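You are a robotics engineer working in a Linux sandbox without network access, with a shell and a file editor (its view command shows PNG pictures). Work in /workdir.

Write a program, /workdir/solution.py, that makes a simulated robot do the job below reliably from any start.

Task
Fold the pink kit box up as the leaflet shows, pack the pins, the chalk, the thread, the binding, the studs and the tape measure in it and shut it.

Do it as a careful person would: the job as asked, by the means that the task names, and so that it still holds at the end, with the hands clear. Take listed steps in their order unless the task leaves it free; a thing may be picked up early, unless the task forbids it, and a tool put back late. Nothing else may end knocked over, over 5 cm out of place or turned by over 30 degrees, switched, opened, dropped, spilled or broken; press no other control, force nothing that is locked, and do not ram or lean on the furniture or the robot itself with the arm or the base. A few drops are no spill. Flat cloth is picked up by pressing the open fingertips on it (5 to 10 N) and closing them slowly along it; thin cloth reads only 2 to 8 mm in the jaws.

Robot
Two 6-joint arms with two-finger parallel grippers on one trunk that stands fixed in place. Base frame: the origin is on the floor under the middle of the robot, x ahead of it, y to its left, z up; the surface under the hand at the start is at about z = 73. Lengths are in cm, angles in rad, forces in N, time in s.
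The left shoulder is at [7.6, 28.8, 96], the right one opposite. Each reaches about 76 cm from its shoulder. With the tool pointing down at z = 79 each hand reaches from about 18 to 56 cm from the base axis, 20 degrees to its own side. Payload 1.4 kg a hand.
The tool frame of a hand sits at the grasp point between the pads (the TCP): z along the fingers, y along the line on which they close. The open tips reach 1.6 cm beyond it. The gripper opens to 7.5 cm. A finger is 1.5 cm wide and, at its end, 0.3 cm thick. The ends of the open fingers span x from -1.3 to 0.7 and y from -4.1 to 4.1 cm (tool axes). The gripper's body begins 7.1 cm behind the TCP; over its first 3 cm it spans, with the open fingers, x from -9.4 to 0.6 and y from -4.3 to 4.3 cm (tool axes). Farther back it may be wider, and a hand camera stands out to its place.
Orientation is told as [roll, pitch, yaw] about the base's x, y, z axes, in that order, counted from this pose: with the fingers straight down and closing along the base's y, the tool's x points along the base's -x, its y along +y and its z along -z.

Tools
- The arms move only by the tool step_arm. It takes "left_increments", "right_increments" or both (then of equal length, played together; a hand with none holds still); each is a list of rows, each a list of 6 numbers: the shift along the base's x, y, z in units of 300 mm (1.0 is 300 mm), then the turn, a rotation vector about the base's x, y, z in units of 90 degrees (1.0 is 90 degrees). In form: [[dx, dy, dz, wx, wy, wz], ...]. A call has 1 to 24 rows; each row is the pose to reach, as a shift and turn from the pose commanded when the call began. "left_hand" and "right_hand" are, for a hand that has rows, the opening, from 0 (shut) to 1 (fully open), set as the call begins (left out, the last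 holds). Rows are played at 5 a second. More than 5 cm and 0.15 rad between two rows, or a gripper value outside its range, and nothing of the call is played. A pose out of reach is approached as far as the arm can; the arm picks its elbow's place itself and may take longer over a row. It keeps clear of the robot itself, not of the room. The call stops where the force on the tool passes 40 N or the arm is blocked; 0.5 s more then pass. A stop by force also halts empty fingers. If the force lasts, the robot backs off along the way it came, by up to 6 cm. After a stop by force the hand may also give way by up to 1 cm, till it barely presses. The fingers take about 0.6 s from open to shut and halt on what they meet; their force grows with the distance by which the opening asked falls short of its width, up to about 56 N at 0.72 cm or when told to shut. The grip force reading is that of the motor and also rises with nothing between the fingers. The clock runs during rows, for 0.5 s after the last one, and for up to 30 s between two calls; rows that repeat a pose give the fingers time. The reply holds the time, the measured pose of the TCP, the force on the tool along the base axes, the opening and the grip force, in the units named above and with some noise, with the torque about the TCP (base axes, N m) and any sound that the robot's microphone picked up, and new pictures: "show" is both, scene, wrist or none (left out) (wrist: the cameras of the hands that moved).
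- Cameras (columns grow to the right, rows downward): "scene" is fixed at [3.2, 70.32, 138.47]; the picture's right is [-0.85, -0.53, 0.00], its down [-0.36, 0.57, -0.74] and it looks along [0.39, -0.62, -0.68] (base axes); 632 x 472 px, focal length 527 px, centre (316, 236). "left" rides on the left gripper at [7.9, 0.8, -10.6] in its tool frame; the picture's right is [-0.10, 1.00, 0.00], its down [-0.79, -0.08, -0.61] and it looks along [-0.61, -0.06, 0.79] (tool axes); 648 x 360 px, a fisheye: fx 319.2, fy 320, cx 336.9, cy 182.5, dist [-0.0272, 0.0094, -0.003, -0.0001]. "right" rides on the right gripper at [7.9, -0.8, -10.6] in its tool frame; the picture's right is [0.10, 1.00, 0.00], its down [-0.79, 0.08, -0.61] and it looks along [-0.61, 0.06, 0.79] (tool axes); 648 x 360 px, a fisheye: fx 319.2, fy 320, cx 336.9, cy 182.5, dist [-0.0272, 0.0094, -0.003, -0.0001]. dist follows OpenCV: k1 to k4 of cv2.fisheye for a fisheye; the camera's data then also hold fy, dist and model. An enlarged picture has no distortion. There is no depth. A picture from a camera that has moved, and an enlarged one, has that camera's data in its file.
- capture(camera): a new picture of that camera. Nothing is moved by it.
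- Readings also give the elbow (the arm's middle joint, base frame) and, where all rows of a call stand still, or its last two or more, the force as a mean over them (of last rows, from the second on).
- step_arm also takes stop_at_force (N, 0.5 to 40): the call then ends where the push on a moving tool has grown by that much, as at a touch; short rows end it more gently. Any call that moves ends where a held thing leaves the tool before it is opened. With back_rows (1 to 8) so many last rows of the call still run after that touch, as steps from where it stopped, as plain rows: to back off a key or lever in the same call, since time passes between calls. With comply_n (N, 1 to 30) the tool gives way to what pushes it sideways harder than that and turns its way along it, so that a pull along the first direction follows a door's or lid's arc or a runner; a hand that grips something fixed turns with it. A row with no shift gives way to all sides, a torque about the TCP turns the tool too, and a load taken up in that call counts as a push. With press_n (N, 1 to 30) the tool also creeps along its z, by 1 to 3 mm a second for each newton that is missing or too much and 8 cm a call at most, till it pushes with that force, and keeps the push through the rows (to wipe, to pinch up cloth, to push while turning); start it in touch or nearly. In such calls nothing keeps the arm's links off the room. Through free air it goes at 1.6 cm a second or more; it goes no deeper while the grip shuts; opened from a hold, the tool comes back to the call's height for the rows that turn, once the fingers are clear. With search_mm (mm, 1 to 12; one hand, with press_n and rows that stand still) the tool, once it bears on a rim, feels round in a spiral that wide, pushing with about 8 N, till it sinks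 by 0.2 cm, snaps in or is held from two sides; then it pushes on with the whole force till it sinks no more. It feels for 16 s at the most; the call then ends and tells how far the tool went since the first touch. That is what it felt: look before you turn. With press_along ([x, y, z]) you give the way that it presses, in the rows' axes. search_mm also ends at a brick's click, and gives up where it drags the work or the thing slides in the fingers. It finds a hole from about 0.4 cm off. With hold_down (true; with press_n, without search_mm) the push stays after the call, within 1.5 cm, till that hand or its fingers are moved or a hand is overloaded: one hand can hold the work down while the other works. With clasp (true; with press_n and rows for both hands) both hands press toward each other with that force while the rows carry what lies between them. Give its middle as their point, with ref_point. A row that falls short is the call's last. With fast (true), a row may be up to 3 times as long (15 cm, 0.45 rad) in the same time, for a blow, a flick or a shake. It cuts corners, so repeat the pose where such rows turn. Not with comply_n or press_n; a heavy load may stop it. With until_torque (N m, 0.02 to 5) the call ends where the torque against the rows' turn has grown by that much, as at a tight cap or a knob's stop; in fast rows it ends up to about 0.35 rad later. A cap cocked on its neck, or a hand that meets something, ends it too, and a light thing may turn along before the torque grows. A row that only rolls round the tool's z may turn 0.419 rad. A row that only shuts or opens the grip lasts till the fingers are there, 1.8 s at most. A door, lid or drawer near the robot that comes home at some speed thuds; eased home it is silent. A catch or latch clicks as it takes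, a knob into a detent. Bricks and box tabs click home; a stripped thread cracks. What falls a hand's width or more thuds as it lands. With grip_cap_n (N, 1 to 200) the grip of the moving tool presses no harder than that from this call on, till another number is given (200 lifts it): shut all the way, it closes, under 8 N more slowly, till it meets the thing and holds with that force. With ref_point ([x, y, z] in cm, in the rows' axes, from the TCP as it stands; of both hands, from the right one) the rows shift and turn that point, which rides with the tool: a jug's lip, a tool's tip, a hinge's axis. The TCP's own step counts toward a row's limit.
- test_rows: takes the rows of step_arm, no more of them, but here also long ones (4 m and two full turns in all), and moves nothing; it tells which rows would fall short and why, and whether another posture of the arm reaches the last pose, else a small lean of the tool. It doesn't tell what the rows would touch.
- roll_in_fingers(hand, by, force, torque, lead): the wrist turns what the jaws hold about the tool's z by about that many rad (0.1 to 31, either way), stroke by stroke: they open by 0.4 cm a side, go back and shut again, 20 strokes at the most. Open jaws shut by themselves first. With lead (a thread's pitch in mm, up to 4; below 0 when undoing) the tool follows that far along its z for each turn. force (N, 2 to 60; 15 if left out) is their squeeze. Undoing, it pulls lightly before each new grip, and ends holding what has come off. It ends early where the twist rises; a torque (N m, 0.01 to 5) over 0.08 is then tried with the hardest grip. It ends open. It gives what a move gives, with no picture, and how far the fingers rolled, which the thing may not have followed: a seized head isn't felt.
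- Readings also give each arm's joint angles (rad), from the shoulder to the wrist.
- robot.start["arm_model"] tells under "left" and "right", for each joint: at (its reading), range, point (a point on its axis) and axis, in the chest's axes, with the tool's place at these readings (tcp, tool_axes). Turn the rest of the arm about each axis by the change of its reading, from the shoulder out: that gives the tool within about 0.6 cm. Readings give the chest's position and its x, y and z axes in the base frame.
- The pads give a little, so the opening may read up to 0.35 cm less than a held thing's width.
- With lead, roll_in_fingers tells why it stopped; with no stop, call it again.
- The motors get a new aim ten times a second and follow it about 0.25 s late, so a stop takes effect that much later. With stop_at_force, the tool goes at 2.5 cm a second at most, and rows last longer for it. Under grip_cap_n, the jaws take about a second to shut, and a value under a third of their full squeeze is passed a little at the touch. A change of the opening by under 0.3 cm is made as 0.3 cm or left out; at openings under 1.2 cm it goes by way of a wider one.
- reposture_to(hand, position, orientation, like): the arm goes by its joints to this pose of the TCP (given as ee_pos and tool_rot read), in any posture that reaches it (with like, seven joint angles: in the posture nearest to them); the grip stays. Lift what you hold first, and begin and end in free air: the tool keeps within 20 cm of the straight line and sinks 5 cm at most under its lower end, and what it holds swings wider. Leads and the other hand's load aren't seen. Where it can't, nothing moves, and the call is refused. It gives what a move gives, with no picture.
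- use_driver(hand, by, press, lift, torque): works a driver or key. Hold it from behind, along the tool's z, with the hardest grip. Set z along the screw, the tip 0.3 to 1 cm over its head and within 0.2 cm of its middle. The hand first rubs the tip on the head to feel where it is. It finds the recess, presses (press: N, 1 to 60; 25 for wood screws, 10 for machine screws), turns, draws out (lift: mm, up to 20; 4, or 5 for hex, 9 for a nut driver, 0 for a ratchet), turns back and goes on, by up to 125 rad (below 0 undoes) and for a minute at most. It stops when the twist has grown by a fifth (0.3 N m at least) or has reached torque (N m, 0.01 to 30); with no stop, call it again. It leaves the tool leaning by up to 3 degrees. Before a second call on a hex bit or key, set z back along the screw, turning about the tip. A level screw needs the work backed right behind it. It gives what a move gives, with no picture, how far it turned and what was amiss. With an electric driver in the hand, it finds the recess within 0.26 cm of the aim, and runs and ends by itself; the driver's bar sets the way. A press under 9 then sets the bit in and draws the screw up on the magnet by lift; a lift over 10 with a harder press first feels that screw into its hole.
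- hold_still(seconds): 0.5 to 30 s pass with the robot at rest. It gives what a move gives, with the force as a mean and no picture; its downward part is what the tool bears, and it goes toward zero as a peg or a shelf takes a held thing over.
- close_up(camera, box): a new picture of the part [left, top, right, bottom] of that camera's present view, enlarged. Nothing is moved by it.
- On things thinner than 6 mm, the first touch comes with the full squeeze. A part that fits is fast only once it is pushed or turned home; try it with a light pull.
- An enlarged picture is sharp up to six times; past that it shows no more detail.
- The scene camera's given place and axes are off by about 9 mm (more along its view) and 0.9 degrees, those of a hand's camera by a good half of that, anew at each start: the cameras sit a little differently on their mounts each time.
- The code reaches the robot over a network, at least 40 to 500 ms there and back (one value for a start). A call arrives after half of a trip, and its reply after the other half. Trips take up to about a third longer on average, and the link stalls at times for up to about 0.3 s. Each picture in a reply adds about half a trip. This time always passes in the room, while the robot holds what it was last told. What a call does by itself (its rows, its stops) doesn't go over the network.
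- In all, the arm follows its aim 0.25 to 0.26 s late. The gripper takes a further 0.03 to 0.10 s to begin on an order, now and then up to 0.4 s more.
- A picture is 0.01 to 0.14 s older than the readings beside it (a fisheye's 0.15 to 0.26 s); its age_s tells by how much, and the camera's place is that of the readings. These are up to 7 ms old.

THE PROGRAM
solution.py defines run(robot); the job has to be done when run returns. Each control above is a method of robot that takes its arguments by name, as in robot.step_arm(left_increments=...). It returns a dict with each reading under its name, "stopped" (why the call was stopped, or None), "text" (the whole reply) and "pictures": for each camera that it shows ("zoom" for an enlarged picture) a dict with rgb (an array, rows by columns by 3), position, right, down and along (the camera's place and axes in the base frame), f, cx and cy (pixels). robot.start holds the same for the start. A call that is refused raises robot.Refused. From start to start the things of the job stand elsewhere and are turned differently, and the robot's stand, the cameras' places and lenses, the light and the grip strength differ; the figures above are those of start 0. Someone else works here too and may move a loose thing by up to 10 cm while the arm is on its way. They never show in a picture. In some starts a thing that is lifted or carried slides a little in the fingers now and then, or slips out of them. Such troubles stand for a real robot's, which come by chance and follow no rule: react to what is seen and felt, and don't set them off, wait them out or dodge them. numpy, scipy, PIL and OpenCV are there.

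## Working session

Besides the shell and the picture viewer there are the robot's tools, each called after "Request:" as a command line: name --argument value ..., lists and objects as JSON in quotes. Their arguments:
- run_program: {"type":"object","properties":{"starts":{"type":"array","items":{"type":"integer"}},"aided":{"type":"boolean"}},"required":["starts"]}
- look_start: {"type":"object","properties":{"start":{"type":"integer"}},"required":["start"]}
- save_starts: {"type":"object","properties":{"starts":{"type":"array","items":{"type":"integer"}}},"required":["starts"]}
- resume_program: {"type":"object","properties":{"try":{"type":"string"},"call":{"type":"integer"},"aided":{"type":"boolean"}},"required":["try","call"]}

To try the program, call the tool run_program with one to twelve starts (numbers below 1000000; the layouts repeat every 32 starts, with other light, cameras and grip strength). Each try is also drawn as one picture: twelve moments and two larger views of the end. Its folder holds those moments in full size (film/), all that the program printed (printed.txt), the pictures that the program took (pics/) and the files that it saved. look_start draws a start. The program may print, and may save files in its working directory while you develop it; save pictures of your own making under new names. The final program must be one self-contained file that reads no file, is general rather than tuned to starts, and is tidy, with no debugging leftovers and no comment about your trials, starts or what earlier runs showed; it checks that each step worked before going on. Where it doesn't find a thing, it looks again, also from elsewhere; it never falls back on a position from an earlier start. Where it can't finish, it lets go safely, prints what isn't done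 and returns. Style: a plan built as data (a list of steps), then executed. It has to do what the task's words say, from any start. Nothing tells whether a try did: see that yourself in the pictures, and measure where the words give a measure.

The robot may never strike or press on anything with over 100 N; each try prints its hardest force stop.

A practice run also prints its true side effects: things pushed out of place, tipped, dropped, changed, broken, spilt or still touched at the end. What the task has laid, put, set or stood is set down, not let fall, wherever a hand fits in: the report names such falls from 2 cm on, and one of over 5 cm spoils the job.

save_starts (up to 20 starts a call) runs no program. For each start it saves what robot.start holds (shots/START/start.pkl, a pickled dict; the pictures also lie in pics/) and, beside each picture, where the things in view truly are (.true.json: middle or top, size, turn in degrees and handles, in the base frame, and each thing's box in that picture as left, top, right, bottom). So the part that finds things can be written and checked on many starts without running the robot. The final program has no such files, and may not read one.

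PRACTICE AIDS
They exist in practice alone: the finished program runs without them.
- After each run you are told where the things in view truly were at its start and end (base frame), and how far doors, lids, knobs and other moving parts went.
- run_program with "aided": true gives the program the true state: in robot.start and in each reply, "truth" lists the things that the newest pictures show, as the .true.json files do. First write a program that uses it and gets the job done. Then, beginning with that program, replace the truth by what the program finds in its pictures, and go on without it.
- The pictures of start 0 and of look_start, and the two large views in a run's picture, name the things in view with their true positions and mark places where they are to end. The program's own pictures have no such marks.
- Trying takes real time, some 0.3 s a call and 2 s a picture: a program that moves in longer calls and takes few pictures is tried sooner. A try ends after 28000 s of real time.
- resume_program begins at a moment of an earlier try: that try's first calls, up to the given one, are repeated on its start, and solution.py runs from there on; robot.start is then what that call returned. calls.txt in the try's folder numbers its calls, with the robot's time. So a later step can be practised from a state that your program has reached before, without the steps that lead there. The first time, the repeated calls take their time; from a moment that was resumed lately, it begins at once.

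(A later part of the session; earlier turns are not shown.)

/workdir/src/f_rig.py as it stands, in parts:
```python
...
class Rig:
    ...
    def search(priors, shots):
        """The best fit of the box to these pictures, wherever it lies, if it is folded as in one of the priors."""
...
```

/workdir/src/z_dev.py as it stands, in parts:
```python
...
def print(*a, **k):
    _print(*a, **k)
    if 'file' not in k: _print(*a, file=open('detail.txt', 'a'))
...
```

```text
truly, at the start (base frame, cm): pink kit box middle [30.0, 17.3, 73.1], turned -55.0 degrees; pins middle [43.3, -11.4, 74.8], turned 114.0 degrees; pink kit box inside top [30.1, 17.4, 73.3], turned -55.0 degrees; chalk middle [48.6, 0.7, 74.7], turned 104.0 degrees; thread middle [60.3, -5.3, 74.8], turned 118.0 degrees; binding middle [57.0, 3.8, 74.8], turned 107.0 degrees; studs middle [40.1, -2.3, 74.8], turned 110.0 degrees; tape measure middle [51.7, -8.1, 74.8], turned 110.0 degrees; pink kit box front wall middle [21.2, 11.3, 73.1], turned to -0.0 degrees (shut 90.0, open 0.0); pink kit box right side middle [37.4, 6.5, 73.1], turned to 0.0 degrees (shut 90.0, open 0.0); pink kit box wall top middle [19.0, 9.7, 73.1], turned to -0.0 degrees (shut 90.0, open 0.0); pink kit box back wall middle [38.7, 23.3, 73.1], turned to -0.0 degrees (shut 90.0, open 0.0); pink kit box inner wall middle [16.8, 8.2, 73.1], turned to -0.0 degrees (shut 90.0, open 0.0); pink kit box left side middle [22.6, 28.1, 73.1], turned to 0.0 degrees (shut 90.0, open 0.0); pink kit box right front ear middle [28.5, 0.4, 73.1], turned to -0.0 degrees (shut 90.0, open 0.0); pink kit box right back ear middle [46.0, 12.5, 73.1], turned to 0.0 degrees (shut 90.0, open 0.0)
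truly, at the end (base frame, cm): pink kit box middle [32.8, 28.6, 73.1], turned 78.0 degrees; pins middle [43.3, -11.4, 74.8], turned 114.0 degrees; pink kit box inside top [32.7, 28.6, 73.3], turned 78.0 degrees; chalk middle [48.6, 0.7, 74.7], turned 104.0 degrees; thread middle [60.3, -5.3, 74.8], turned 118.0 degrees; binding middle [57.0, 3.8, 74.8], turned 107.0 degrees; studs middle [40.1, -2.3, 74.8], turned 110.0 degrees; tape measure middle [51.7, -8.1, 74.8], turned 110.0 degrees; pink kit box back wall middle [22.5, 30.7, 73.2], turned to 0.0 degrees (shut 90.0, open 0.0); pink kit box wall top middle [40.5, 27.0, 78.0], turned to 84.7 degrees (shut 90.0, open 0.0); pink kit box right front ear middle [42.1, 34.6, 75.6], turned to 89.6 degrees (shut 90.0, open 0.0); pink kit box inner wall middle [40.2, 27.0, 75.7], turned to 94.5 degrees (shut 90.0, open 0.0); pink kit box front wall middle [40.8, 26.9, 75.6], turned to 89.4 degrees (shut 90.0, open 0.0); pink kit box left side middle [30.7, 18.1, 75.6], turned to 89.0 degrees (shut 90.0, open 0.0); pink kit box left back ear middle [20.3, 19.8, 75.5], turned to -9.3 degrees (shut 90.0, open 0.0); pink kit box right side middle [35.0, 39.0, 75.6], turned to 89.0 degrees (shut 90.0, open 0.0)
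truly, parts that move: pink kit box front wall turns from 90 (shut) to 0 (open) degrees: -0 at the start, -0.4 to 90.6 on the way, 89.4 at the end; pink kit box right side turns from 90 (shut) to 0 (open) degrees: 0 at the start, 0 to 144.4 on the way, 89 at the end; pink kit box wall top turns from 90 (shut) to 0 (open) degrees: -0 at the start, -1.7 to 85.9 on the way, 84.7 at the end; pink kit box back wall turns from 90 (shut) to 0 (open) degrees: -0 at the start, -1.3 to 0.4 on the way, 0 at the end; pink kit box inner wall turns from 90 (shut) to 0 (open) degrees: -0 at the start, -0.1 to 131.5 on the way, 94.5 at the end; pink kit box left side turns from 90 (shut) to 0 (open) degrees: 0 at the start, 0 to 145.4 on the way, 89 at the end; pink kit box right front ear turns from 90 (shut) to 0 (open) degrees: -0 at the start, -19 to 154.4 on the way, 89.6 at the end; pink kit box right back ear turns from 90 (shut) to 0 (open) degrees: 0 at the start, -19.4 to 0.2 on the way, -7.7 at the end
While locking the inner wall: the arm fell short
stopped
cpu 156

start 516: the program ran to its end; ended at 1101 s after 428 calls; force stops 4, the hardest at 42 N; side effects: none; picture: runs/129_start516/film.png
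truly, at the start (base frame, cm): pink kit box middle [30.0, 17.3, 73.1], turned -55.0 degrees; pins middle [43.3, -11.4, 74.8], turned 114.0 degrees; pink kit box inside top [30.1, 17.4, 73.3], turned -55.0 degrees; chalk middle [48.6, 0.7, 74.7], turned 104.0 degrees; thread middle [60.3, -5.3, 74.8], turned 118.0 degrees; binding middle [57.0, 3.8, 74.8], turned 107.0 degrees; studs middle [40.1, -2.3, 74.8], turned 110.0 degrees; tape measure middle [51.7, -8.1, 74.8], turned 110.0 degrees; pink kit box front wall middle [21.2, 11.3, 73.1], turned to -0.0 degrees (shut 90.0, open 0.0); pink kit box wall top middle [19.0, 9.7, 73.1], turned to -0.0 degrees (shut 90.0, open 0.0); pink kit box inner wall middle [16.8, 8.2, 73.1], turned to -0.0 degrees (shut 90.0, open 0.0); pink kit box right front ear middle [28.5, 0.4, 73.1], turned to -0.0 degrees (shut 90.0, open 0.0); pink kit box right side middle [37.4, 6.5, 73.1], turned to 0.0 degrees (shut 90.0, open 0.0); pink kit box left front ear middle [13.7, 22.0, 73.1], turned to -0.0 degrees (shut 90.0, open 0.0); pink kit box left side middle [22.6, 28.1, 73.1], turned to 0.0 degrees (shut 90.0, open 0.0); pink kit box back wall middle [38.7, 23.3, 73.1], turned to -0.0 degrees (shut 90.0, open 0.0)
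truly, at the end (base frame, cm): pink kit box middle [32.9, 33.2, 73.1], turned 90.0 degrees; pins middle [43.3, -11.4, 74.8], turned 114.0 degrees; pink kit box inside top [32.7, 33.2, 73.3], turned 90.0 degrees; chalk middle [48.6, 0.7, 74.7], turned 104.0 degrees; thread middle [60.3, -5.3, 74.8], turned 118.0 degrees; binding middle [57.0, 3.8, 74.8], turned 107.0 degrees; studs middle [40.1, -2.3, 74.8], turned 110.0 degrees; tape measure middle [51.7, -8.1, 74.8], turned 110.0 degrees; pink kit box wall top middle [40.7, 33.3, 78.0], turned to 85.2 degrees (shut 90.0, open 0.0); pink kit box left side middle [32.9, 22.5, 75.6], turned to 89.1 degrees (shut 90.0, open 0.0); pink kit box left back ear middle [22.4, 22.0, 75.5], turned to -10.0 degrees (shut 90.0, open 0.0); pink kit box right front ear middle [40.7, 41.0, 75.6], turned to 89.6 degrees (shut 90.0, open 0.0); pink kit box back wall middle [22.3, 33.2, 73.2], turned to 0.1 degrees (shut 90.0, open 0.0); pink kit box inner wall middle [40.3, 33.3, 75.7], turned to 93.9 degrees (shut 90.0, open 0.0); pink kit box front wall middle [41.1, 33.3, 75.6], turned to 89.4 degrees (shut 90.0, open 0.0); pink kit box right side middle [32.8, 43.9, 75.6], turned to 89.1 degrees (shut 90.0, open 0.0)
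truly, parts that move: pink kit box front wall turns from 90 (shut) to 0 (open) degrees: -0 at the start, -0.2 to 90.6 on the way, 89.4 at the end; pink kit box wall top turns from 90 (shut) to 0 (open) degrees: -0 at the start, -0.2 to 85.7 on the way, 85.2 at the end; pink kit box inner wall turns from 90 (shut) to 0 (open) degrees: -0 at the start, -0 to 127.7 on the way, 93.9 at the end; pink kit box right front ear turns from 90 (shut) to 0 (open) degrees: -0 at the start, -17.6 to 154.4 on the way, 89.6 at the end; pink kit box right side turns from 90 (shut) to 0 (open) degrees: 0 at the start, 0 to 143.8 on the way, 89.1 at the end; pink kit box left front ear turns from 90 (shut) to 0 (open) degrees: -0 at the start, -22.7 to 147.5 on the way, 88 at the end; pink kit box left side turns from 90 (shut) to 0 (open) degrees: 0 at the start, 0 to 145.7 on the way, 89.1 at the end; pink kit box back wall turns from 90 (shut) to 0 (open) degrees: -0 at the start, -1.6 to 0.5 on the way, 0.1 at the end
stopped
cpu 132

start 290: the program ran to its end; ended at 1044 s after 415 calls; force stops 0; side effects: none; picture: runs/129_start290/film.png
truly, at the start (base frame, cm): pink kit box middle [33.4, 25.7, 73.1], turned 11.0 degrees; pins middle [65.4, 2.1, 74.8], turned -80.0 degrees; pink kit box inside top [33.4, 25.9, 73.3], turned 11.0 degrees; chalk middle [57.4, -8.3, 74.7], turned -90.0 degrees; thread middle [47.5, 0.4, 74.8], turned -76.0 degrees; binding middle [48.4, -9.2, 74.8], turned -87.0 degrees; studs middle [66.3, -7.4, 74.8], turned -84.0 degrees; tape measure middle [56.4, 1.0, 74.8], turned -84.0 degrees; pink kit box front wall middle [35.5, 15.3, 73.1], turned to -0.0 degrees (shut 90.0, open 0.0); pink kit box left front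 ear middle [22.8, 12.6, 73.1], turned to -0.0 degrees (shut 90.0, open 0.0); pink kit box wall top middle [36.1, 12.7, 73.1], turned to -0.0 degrees (shut 90.0, open 0.0); pink kit box inner wall middle [36.6, 10.0, 73.1], turned to -0.0 degrees (shut 90.0, open 0.0); pink kit box left side middle [20.6, 23.1, 73.1], turned to 0.0 degrees (shut 90.0, open 0.0); pink kit box right front ear middle [48.4, 17.8, 73.1], turned to -0.0 degrees (shut 90.0, open 0.0); pink kit box back wall middle [31.4, 36.1, 73.1], turned to -0.0 degrees (shut 90.0, open 0.0); pink kit box left back ear middle [18.6, 33.5, 73.1], turned to 0.0 degrees (shut 90.0, open 0.0)
truly, at the end (base frame, cm): pink kit box middle [32.7, 29.9, 73.1], turned 168.0 degrees; pins middle [65.4, 2.1, 74.8], turned -80.0 degrees; pink kit box inside top [32.7, 29.7, 73.3], turned 168.0 degrees; chalk middle [57.4, -8.3, 74.7], turned -90.0 degrees; thread middle [47.5, 0.3, 74.8], turned -76.0 degrees; binding middle [48.4, -9.2, 74.8], turned -87.0 degrees; studs middle [66.3, -7.5, 74.8], turned -84.0 degrees; tape measure middle [56.4, 1.0, 74.8], turned -84.0 degrees; pink kit box back wall middle [30.5, 19.5, 73.2], turned to 0.1 degrees (shut 90.0, open 0.0); pink kit box wall top middle [34.3, 37.6, 78.0], turned to 82.3 degrees (shut 90.0, open 0.0); pink kit box left back ear middle [41.3, 17.3, 75.5], turned to -5.8 degrees (shut 90.0, open 0.0); pink kit box left side middle [43.2, 27.7, 75.6], turned to 88.9 degrees (shut 90.0, open 0.0); pink kit box right front ear middle [26.7, 39.1, 75.6], turned to 89.6 degrees (shut 90.0, open 0.0); pink kit box inner wall middle [34.2, 37.2, 75.7], turned to 96.8 degrees (shut 90.0, open 0.0); pink kit box front wall middle [34.4, 37.9, 75.6], turned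 to 89.4 degrees (shut 90.0, open 0.0); pink kit box right side middle [22.2, 32.1, 75.6], turned to 88.9 degrees (shut 90.0, open 0.0)
truly, parts that move: pink kit box front wall turns from 90 (shut) to 0 (open) degrees: -0 at the start, -0.3 to 90.6 on the way, 89.4 at the end; pink kit box left front ear turns from 90 (shut) to 0 (open) degrees: -0 at the start, -16.9 to 147.2 on the way, 88 at the end; pink kit box wall top turns from 90 (shut) to 0 (open) degrees: -0 at the start, -2.6 to 82.4 on the way, 82.3 at the end; pink kit box inner wall turns from 90 (shut) to 0 (open) degrees: -0 at the start, -0.1 to 129.1 on the way, 96.8 at the end; pink kit box left side turns from 90 (shut) to 0 (open) degrees: 0 at the start, 0 to 143.5 on the way, 88.9 at the end; pink kit box right front ear turns from 90 (shut) to 0 (open) degrees: -0 at the start, -19.6 to 154.5 on the way, 89.6 at the end; pink kit box back wall turns from 90 (shut) to 0 (open) degrees: -0 at the start, -1.7 to 1.3 on the way, 0.1 at the end; pink kit box left back ear turns from 90 (shut) to 0 (open) degrees: 0 at the start, -17.2 to 0.1 on the way, -5.8 at the end
stopped
cpu 144

start 212: the program ran to its end; ended at 889 s after 301 calls; force stops 0; side effects: none; picture: runs/129_start212/film.png
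truly, at the start (base frame, cm): pink kit box middle [39.4, 11.8, 73.1], turned -82.0 degrees; pins middle [38.1, -27.7, 74.8], turned -168.0 degrees; pink kit box inside top [39.6, 11.8, 73.3], turned -82.0 degrees; chalk middle [27.4, -20.1, 74.7], turned -178.0 degrees; thread middle [35.7, -9.9, 74.8], turned -164.0 degrees; binding middle [26.2, -11.2, 74.8], turned -175.0 degrees; studs middle [28.6, -29.0, 74.8], turned -172.0 degrees; tape measure middle [36.7, -18.8, 74.8], turned -172.0 degrees; pink kit box right front ear middle [30.6, -2.6, 73.1], turned to -0.0 degrees (shut 90.0, open 0.0); pink kit box wall top middle [26.2, 10.0, 73.1], turned to -0.0 degrees (shut 90.0, open 0.0); pink kit box front wall middle [28.9, 10.4, 73.1], turned to -0.0 degrees (shut 90.0, open 0.0); pink kit box inner wall middle [23.6, 9.6, 73.1], turned to -0.0 degrees (shut 90.0, open 0.0); small work board middle [32.2, -19.4, 73.4], turned -172.0 degrees; pink kit box right side middle [41.2, -1.1, 73.1], turned to 0.0 degrees (shut 90.0, open 0.0); pink kit box left front ear middle [27.0, 23.3, 73.1], turned to -0.0 degrees (shut 90.0, open 0.0); pink kit box right back ear middle [51.6, 0.3, 73.1], turned to 0.0 degrees (shut 90.0, open 0.0)
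truly, at the end (base frame, cm): pink kit box middle [34.8, 29.5, 73.1], turned -170.0 degrees; pins middle [38.1, -27.7, 74.8], turned -168.0 degrees; pink kit box inside top [34.8, 29.3, 73.3], turned -170.0 degrees; chalk middle [27.4, -20.1, 74.7], turned -178.0 degrees; thread middle [35.7, -9.9, 74.8], turned -164.0 degrees; binding middle [26.2, -11.2, 74.8], turned -175.0 degrees; studs middle [28.6, -29.0, 74.8], turned -172.0 degrees; tape measure middle [36.7, -18.8, 74.8], turned -172.0 degrees; pink kit box wall top middle [33.5, 37.2, 78.0], turned to 83.1 degrees (shut 90.0, open 0.0); pink kit box right front ear middle [25.8, 35.9, 75.6], turned to 89.6 degrees (shut 90.0, open 0.0); pink kit box inner wall middle [33.6, 36.8, 75.7], turned to 96.0 degrees (shut 90.0, open 0.0); pink kit box front wall middle [33.4, 37.5, 75.6], turned to 89.4 degrees (shut 90.0, open 0.0); pink kit box right side middle [24.3, 27.7, 75.6], turned to 89.0 degrees (shut 90.0, open 0.0); pink kit box right back ear middle [25.7, 17.3, 75.5], turned to -8.0 degrees (shut 90.0, open 0.0); pink kit box back wall middle [36.6, 19.0, 73.2], turned to 0.0 degrees (shut 90.0, open 0.0); pink kit box left side middle [45.4, 31.3, 75.6], turned to 89.0 degrees (shut 90.0, open 0.0)
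truly, parts that move: pink kit box right front ear turns from 90 (shut) to 0 (open) degrees: -0 at the start, -19.5 to 154.4 on the way, 89.6 at the end; pink kit box wall top turns from 90 (shut) to 0 (open) degrees: -0 at the start, -2.4 to 83.1 on the way, 83.1 at the end; pink kit box front wall turns from 90 (shut) to 0 (open) degrees: -0 at the start, -0.2 to 90.6 on the way, 89.4 at the end; pink kit box inner wall turns from 90 (shut) to 0 (open) degrees: -0 at the start, -0.1 to 128.1 on the way, 96 at the end; pink kit box right side turns from 90 (shut) to 0 (open) degrees: 0 at the start, 0 to 144.5 on the way, 89 at the end; pink kit box left front ear turns from 90 (shut) to 0 (open) degrees: -0 at the start, -14.9 to 147.5 on the way, 89.6 at the end; pink kit box right back ear turns from 90 (shut) to 0 (open) degrees: 0 at the start, -19.8 to 0.1 on the way, -8 at the end; pink kit box left side turns from 90 (shut) to 0 (open) degrees: 0 at the start, 0 to 143.1 on the way, 89 at the end
stopped
cpu 97

start 213: the program ran to its end; ended at 706 s after 279 calls; force stops 0; side effects: none; picture: runs/129_start213/film.png
truly, at the start (base frame, cm): pink kit box middle [43.5, 19.1, 73.1], turned 28.0 degrees; pins middle [41.3, -17.6, 74.8], turned -73.0 degrees; pink kit box inside top [43.5, 19.2, 73.3], turned 28.0 degrees; chalk middle [34.7, -28.9, 74.7], turned -83.0 degrees; thread middle [23.8, -21.6, 74.8], turned -69.0 degrees; binding middle [25.9, -31.0, 74.8], turned -80.0 degrees; studs middle [43.5, -26.9, 74.8], turned -77.0 degrees; tape measure middle [32.6, -19.8, 74.8], turned -77.0 degrees; small work board middle [33.6, -24.3, 73.4], turned -77.0 degrees; pink kit box left front ear middle [37.1, 3.5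, 73.1], turned to -0.0 degrees (shut 90.0, open 0.0); pink kit box left side middle [32.0, 13.0, 73.1], turned to 0.0 degrees (shut 90.0, open 0.0); pink kit box left back ear middle [27.1, 22.3, 73.1], turned to 0.0 degrees (shut 90.0, open 0.0); pink kit box front wall middle [48.5, 9.8, 73.1], turned to -0.0 degrees (shut 90.0, open 0.0); pink kit box wall top middle [49.8, 7.3, 73.1], turned to -0.0 degrees (shut 90.0, open 0.0); pink kit box inner wall middle [51.1, 5.0, 73.1], turned to -0.0 degrees (shut 90.0, open 0.0); pink kit box back wall middle [38.6, 28.4, 73.1], turned to -0.0 degrees (shut 90.0, open 0.0)
truly, at the end (base frame, cm): pink kit box middle [37.8, 24.1, 73.1], turned 170.0 degrees; pins middle [41.3, -17.6, 74.8], turned -73.0 degrees; pink kit box inside top [37.8, 23.9, 73.3], turned 170.0 degrees; chalk middle [34.7, -28.9, 74.7], turned -83.0 degrees; thread middle [23.8, -21.6, 74.8], turned -69.0 degrees; binding middle [25.9, -31.0, 74.8], turned -80.0 degrees; studs middle [43.5, -26.9, 74.8], turned -77.0 degrees; tape measure middle [32.6, -19.8, 74.8], turned -77.0 degrees; pink kit box wall top middle [39.1, 31.8, 78.0], turned to 82.5 degrees (shut 90.0, open 0.0); pink kit box right front ear middle [31.5, 33.1, 75.6], turned to 89.6 degrees (shut 90.0, open 0.0); pink kit box back wall middle [36.1, 13.7, 73.2], turned to 0.0 degrees (shut 90.0, open 0.0); pink kit box right side middle [27.3, 25.9, 75.6], turned to 88.9 degrees (shut 90.0, open 0.0); pink kit box right back ear middle [25.1, 15.6, 75.5], turned to -9.4 degrees (shut 90.0, open 0.0); pink kit box inner wall middle [39.1, 31.5, 75.7], turned to 96.6 degrees (shut 90.0, open 0.0); pink kit box front wall middle [39.2, 32.2, 75.6], turned to 89.4 degrees (shut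 90.0, open 0.0); pink kit box left side middle [48.4, 22.3, 75.6], turned to 88.9 degrees (shut 90.0, open 0.0)
truly, parts that move: pink kit box left front ear turns from 90 (shut) to 0 (open) degrees: -0 at the start, -17.4 to 147.6 on the way, 89.6 at the end; pink kit box left side turns from 90 (shut) to 0 (open) degrees: 0 at the start, 0 to 143.7 on the way, 88.9 at the end; pink kit box left back ear turns from 90 (shut) to 0 (open) degrees: 0 at the start, -17.8 to 0.1 on the way, -6.5 at the end; pink kit box front wall turns from 90 (shut) to 0 (open) degrees: -0 at the start, -0.2 to 90.6 on the way, 89.4 at the end; pink kit box wall top turns from 90 (shut) to 0 (open) degrees: -0 at the start, -2.6 to 82.5 on the way, 82.5 at the end; pink kit box inner wall turns from 90 (shut) to 0 (open) degrees: -0 at the start, -0 to 128.3 on the way, 96.6 at the end; pink kit box back wall turns from 90 (shut) to 0 (open) degrees: -0 at the start, -1.1 to 0.4 on the way, 0 at the end; pink kit box lid turns from 90 (shut) to 0 (open) degrees: 0 at the start, -0.1 to 1 on the way, -0 at the end
stopped
cpu 73
```

```bash
cd /workdir && cp bak/final_123.py solution.py; for d in runs/129_*; do echo "## $d"; awk '/== [78] /{on=1} on' $d/detail.txt | grep -E "==|STOP|see lr|While|click|lag|Not done" | sed -e 's/  */ /g' -e 's/the force on the tool passed its limit/F/' -e 's/(the readings.*//' -e 's/ e\[[^]]*\]//' -e 's/raising the front wall\|locking the inner wall\|folding the inner wall//' | cut -c1-130; done
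```

```text
## runs/129_start196
963 == 7  ([0.0, -13.6], 1, 30) 1.2
1090 == 8  ([3.5, -13.6], 1, -10) 1.2
1147 see lr 0.90 (30,34,170) fw=50/50 iw=27/28
1151 == 9  ([5.0, -8.2], 1, 0) 1.2
1186 STOP stopped in row 5 (left hand): the held thing left the tool; the commanded pose is now the measured one []
1187 STOP stopped in row 3 (left hand): the held thing left the tool; the commanded pose is now the measured one []
1194 STOP stopped in row 5 (left hand): the held thing left the tool; the commanded pose is now the measured one []
1199 lag [-0.2 -0.3 -0.1]
1216 ['heard: click, click']
1224 see lrs 0.89 (30,34,170) fw=90/90 wt=82/82 iw=100/97 lfe=88/90
## runs/129_start212
650 == 7  ([0.0, -13.6], 1, -10) 2.0
749 == 8  ([-3.5, -13.6], 1, 0) 2.0
811 see lr 0.85 (34,29,-170) fw=50/48 iw=27/30
815 == 9  ([5.0, -8.2], 1, 0) 2.0
849 lag [ 0.1 -0.2 -0.7]
874 ['heard: click, click']
883 see lrs 0.97 (34,30,-170) fw=89/89 wt=80/83 iw=100/96 ls=90/89 lfe=88/90
## runs/129_start213
541 == 7  ([0.0, -13.6], 1, -10) 2.0
589 == 8  ([0.0, -13.6], 1, 0) 2.0
639 see lr 0.92 (37,24,171) fw=48/49 iw=28/29
642 == 9  ([5.0, -8.2], 1, 0) 2.0
672 lag [-0.1 -0.2 -0.7]
695 ['heard: click, click']
703 see lrs 0.96 (37,24,171) fw=90/89 wt=80/82 iw=100/97 lfe=88/90
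## runs/129_start290
786 == 7  ([0.0, -13.6], 1, -20) 2.0
909 == 8  ([3.5, -13.6], 1, -10) 1.9
969 see lr 0.91 (33,29,168) fw=49/49 iw=28/28
975 == 9  ([5.0, -8.2], 1, 0) 2.0
1008 STOP stopped in row 5 (left hand): the held thing left the tool; the commanded pose is now the measured one []
1014 lag [-0.2 -0. -0.4]
1030 ['heard: click, click']
1038 see lrs 0.96 (33,29,168) fw=90/89 wt=83/82 iw=100/97
## runs/129_start292
880 == 8  ([0.0, -13.6], 1, -20) 1.0
933 see lr 0.97 (29,36,-180) fw=48/49 lbe=-13/-10?
937 == 9  ([5.0, -8.2], 1, 0) 1.0
968 STOP stopped in row 5 (left hand): the held thing left the tool; the commanded pose is now the measured one []
973 lag [ 0. -0.1 -0.1]
989 ['heard: click, click']
997 see lrs 0.93 (29,36,-180) fw=91/89 wt=81/84 iw=100/95 lfe=87/90
## runs/129_start324
## runs/129_start356
727 == 8  ([3.5, -13.6], 1, -20) 0.9
780 see lr 0.96 (29,35,174) fw=50/49 iw=21/23
828 == 9  ([-5.0, -8.2], -1, 0) 1.8
880 STOP stopped in row 4 (left hand): the held thing left the tool; the commanded pose is now the measured one []
886 lag [-0.1 -0.2 -0.3]
943 see lrs 0.95 !rfe6/21 (33,31,101) fw=52/52 wt=47/40 iw=69/74
952 == 9  ([-5.0, -8.2], -1, 0) 1.7
993 lag [-0.2 -0.1 0.3]
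1050 see lrs 0.96 (33,31,101) wt=41/41 iw=75/74
1123 == 9  ([5.0, -8.2], 1, 0) 1.1
1140 STOP None ["right hand out of reach, approached as far as the arm can: row 13 (row 13: the arm would meet the robot's body; s
While : the arm fell short
1210 == 9  ([5.0, -8.2], 1, 0) 1.1
1253 lag [ 0.3 -0.3 0.5]
1270 ['heard: click, click']
1278 see lrs 0.90 (35,31,83) fw=89/89 wt=80/86 iw=100/93 lfe=85/90 rbe=-7/-7?
## runs/129_start420
951 == 8  ([0.0, -13.6], 1, -20) 0.9
1008 see lr 0.90 (29,34,173) fw=47/49 iw=24/20
1012 == 9  ([5.0, -8.2], 1, 0) 1.0
1041 STOP stopped in row 5 (left hand): the held thing left the tool; the commanded pose is now the measured one []
1047 lag [-0. -0.1 -0.2]
1063 ['heard: click, click']
1072 see lrs 0.96 (29,34,173) fw=90/89 wt=80/84 iw=100/95 lbe=-13/-10
## runs/129_start452
1098 == 7  ([0.0, -13.6], 1, 30) 1.3
1239 == 8  ([3.5, -13.6], 1, 0) 0.9
1299 see lr 0.86 !rbe12/25 (30,36,174) fw=49/50 iw=26/27 lbe=-11/-8?
1380 == 9  ([-5.0, -8.2], -1, 0) 0.9
1401 STOP None ["right hand out of reach, approached as far as the arm can: row 17 (row 17: the arm would meet the robot's body; s
While : the arm fell short
1541 == 9  ([-5.0, -8.2], -1, 0) 0.9
1558 STOP None ["right hand out of reach, approached as far as the arm can: row 15 (row 15: the arm would meet the robot's body; s
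While : the arm fell short
1673 == 9  ([-5.0, -8.2], -1, 0) 1.6
1691 STOP None ["right hand out of reach, approached as far as the arm can: row 12 (row 12: the arm would meet the robot's body; s
While : the arm fell short
1795 == 9  ([5.0, -8.2], 1, 0) 0.8
1840 STOP stopped in row 4 (left hand): the held thing left the tool; the commanded pose is now the measured one []
1848 lag [ 0.2 -0. -0.1]
1866 ['heard: click, click']
1876 see lrs 0.94 (34,27,58) fw=90/89 wt=80/86 iw=100/94
## runs/129_start484
863 == 8  ([0.0, -13.6], 1, -20) 0.8
922 see lr 0.85 (28,35,175) fw=53/51 iw=17/20
969 == 9  ([-5.0, -8.2], -1, 0) 0.8
986 STOP None ["right hand out of reach, approached as far as the arm can: row 14 (row 14: the arm would meet the robot's body; sh
While : the arm fell short
1108 == 9  ([5.0, -8.2], 1, 0) 1.6
1151 STOP stopped in row 5 (left hand): the held thing left the tool; the commanded pose is now the measured one []
1158 lag [ 0. -0.1 -0.3]
1174 ['heard: click, click']
1182 see lrs 0.89 (34,29,79) fw=90/89 wt=80/85 iw=100/94
## runs/129_start516
793 == 8  ([0.0, -13.6], 1, -20) 0.9
849 see lr 0.88 (28,35,180) fw=50/50
898 == 9  ([-5.0, -8.2], -1, 0) 1.1
944 lag [ 0.1 -0.1 -0.5]
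968 STOP stopped in row 1 (left hand): F at 40 N 
987 STOP stopped in row 2 (left hand): F at 42 N 
998 STOP stopped in row 2 (left hand): F at 42 N 
1005 STOP stopped in row 18 (left hand): F at 40 N 
1008 STOP stopped in row 10 (right hand): the arm was blocked; the commanded pose is now the measured one []
1015 see lrs 0.92 !rfe5/20 (34,33,90) wt=42/40 iw=71/72
1025 == 9  ([5.0, -8.2], 1, 0) 1.0
1071 lag [ 0.1 -0.1 0.4]
1088 ['heard: click, click']
1096 see lrs 0.88 (34,34,91) fw=90/89 wt=80/85 iw=100/94
```

```bash
cd /workdir; cmp solution.py bak/final_123.py && echo "solution = final_123"; mkdir -p bak/099 && cp src/[a-k]_*.py bak/099/; awk '/== 2 /{on=1} on' runs/129_start324/detail.txt | sed -e 's/  */ /g' | cut -c1-150 | head -48
```

```text
solution = final_123
360 == 2 lifting the left side ([-10.6, 0.0], -1, 0) 2.0
364 see l 0.80 !fw4/13 (32,33,99) e[0.8 0.5 0.2]
385 see l 0.85 (32,32,99) e[0.8 0.6 0. ]
389 == 2 lifting the left side ([-10.6, 0.0], -1, 0) 2.0
391 see l 0.88 !fw5/12 (32,32,99) e[ 0.8 0.6 -0. ]
412 see l 0.83 !fw7/15 (32,32,99) e[0.8 0.6 0.8]
416 == 2 lifting the left side ([-10.6, 0.0], -1, 0) 2.0
418 see l 0.82 !fw5/13 (32,32,99) e[0.8 0.6 0.8]
439 see l 0.83 !fw7/15 (32,32,99) e[0.9 0.7 0.6]
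443 == 2 lifting the left side ([-10.6, 0.0], -1, 0) 2.0
446 see l 0.84 !fw5/13 (32,32,99) e[0.9 0.6 0.6]
466 see l 0.87 (32,32,98) e[0.9 0.6 0.4]
470 == 2 lifting the left side ([-10.6, 0.0], -1, 0) 2.0
473 see l 0.87 !fw5/12 (32,32,98) e[0.9 0.5 0.4]
494 see l 0.87 (32,32,98) e[0.9 0.6 0.3]
498 == 2 lifting the left side ([-10.6, 0.0], -1, 0) 2.0
500 see l 0.82 !fw5/13 (32,32,98) e[0.9 0.6 0.3]
521 see l 0.86 (33,32,98) e[0.9 0.7 0.1]
525 == 2 lifting the left side ([-10.6, 0.0], -1, 0) 2.0
528 see l 0.85 !fw5/13 (33,31,98) e[0.9 0.6 0.2]
548 see l 0.85 (33,31,98) e[0.9 0.6 0. ]
552 == 2 lifting the left side ([-10.6, 0.0], -1, 0) 2.0
555 see l 0.84 !fw5/14 (33,31,98) e[0.9 0.6 0.1]
576 see l 0.85 (33,31,98) e[ 0.9 0.6 -0. ]
580 == 2 lifting the left side ([-10.6, 0.0], -1, 0) 2.0
582 see l 0.84 !fw5/13 (33,31,98) e[0.9 0.6 0.1]
603 see l 0.85 (33,31,98) e[ 0.9 0.6 -0. ]
607 == 2 lifting the left side ([-10.6, 0.0], -1, 0) 2.0
610 see l 0.81 !fw5/14 (33,31,98) e[ 0.9 0.6 -0. ]
631 see l 0.87 (33,31,98) e[0.9 0.6 0.8]
635 == 2 lifting the left side ([-10.6, 0.0], -1, 0) 2.0
638 see l 0.83 !fw5/14 (33,31,98) e[0.9 0.5 0.9]
658 see l 0.89 (33,31,98) e[0.9 0.6 0.7]
662 == 2 lifting the left side ([-10.6, 0.0], -1, 0) 2.0
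665 see l 0.91 !fw5/11 (33,31,98) e[0.9 0.5 0.8]
686 see l 0.92 (33,31,98) e[0.9 0.6 0.6] ls=8/7
Not done: lifting the left side, folding the left side, turning in the right front ear, turning in the left front ear, lifting the inner wall, raising
cpu 76
```

View /workdir/runs/129_start324/film.png

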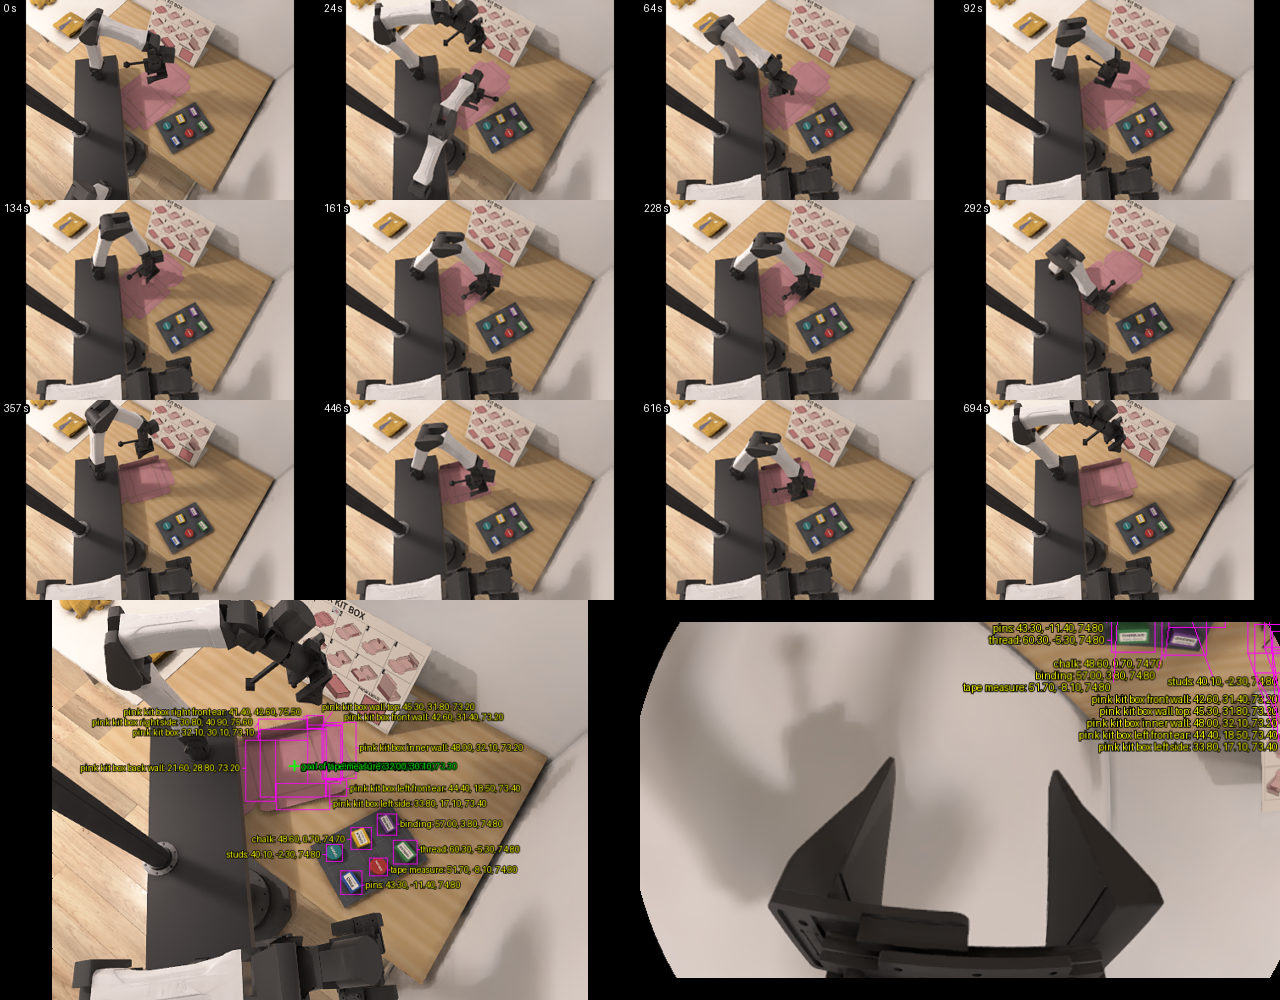

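```bash
cd /workdir && python3 - <<'E'
import glob,re,collections
C=collections.defaultdict(list)
for d in sorted(glob.glob('runs/1[012]*_start*/detail.txt')):
    cur=None;n=0
    for l in list(open(d))+['0 == end']:
        if '== ' in l or 'stopped\n'==l:
            if cur: C[(cur[0],cur[1])].append((cur[2],d.split('/')[1].replace('start','')))
            cur=None
            m=re.search(r'locking the inner wall \(\[.*\], (-?1), 0\)',l)
            if m: n+=1; cur=[m[1],'first' if n==1 else 'later','none']
        elif cur and 'click' in l: cur[2]='click'
        elif cur and l.startswith('While'): cur[2]='trouble'
for k,v in sorted(C.items()): print(k,collections.Counter(r for r,_ in v),[n for r,n in v if r!='click'])
E
```

```text
('-1', 'first') Counter({'none': 5, 'trouble': 4, 'click': 1}) ['120_164', '121_164', '127_196', '127_324', '127_420', '129_356', '129_452', '129_484', '129_516']
('-1', 'later') Counter({'trouble': 7, 'click': 2, 'none': 2}) ['121_164', '121_164', '121_164', '121_164', '121_164', '127_324', '129_356', '129_452', '129_452']
('1', 'first') Counter({'click': 83, 'none': 2, 'trouble': 1}) ['100_68', '127_292', '128_292']
('1', 'later') Counter({'click': 7, 'trouble': 4, 'none': 4}) ['100_68', '100_68', '127_292', '127_292', '127_292', '127_292', '127_292', '129_356']
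```

```bash
cd /workdir && ls && cmp solution.py bak/final_123.py && echo same && wc -l solution.py src/*.py
```

```text
bak
det
dev
fin
geo.py
lk
ortho.py
pc
pics
pt
pv
pz
runs
shots
solution.py
src
start0
same
  2671 solution.py
   257 src/a_base.py
   135 src/b_box.py
   124 src/c_eye.py
   257 src/d_belief.py
   175 src/e_room.py
   305 src/f_rig.py
   405 src/g_site.py
   329 src/h_steps.py
   250 src/i_pack.py
   223 src/j_lid.py
   239 src/k_plan.py
    13 src/probe.py
     2 src/sub.py
    18 src/t_cal.py
    44 src/t_cal2.py
    12 src/t_col.py
    40 src/t_fing.py
    16 src/t_itc.py
    11 src/t_kin.py
    26 src/t_look.py
    10 src/t_make.py
    14 src/t_pics.py
    30 src/t_plan.py
    20 src/t_room.py
    19 src/t_state.py
    29 src/t_stuck.py
    13 src/t_sync.py
   141 src/z_dev.py
  5828 total
```

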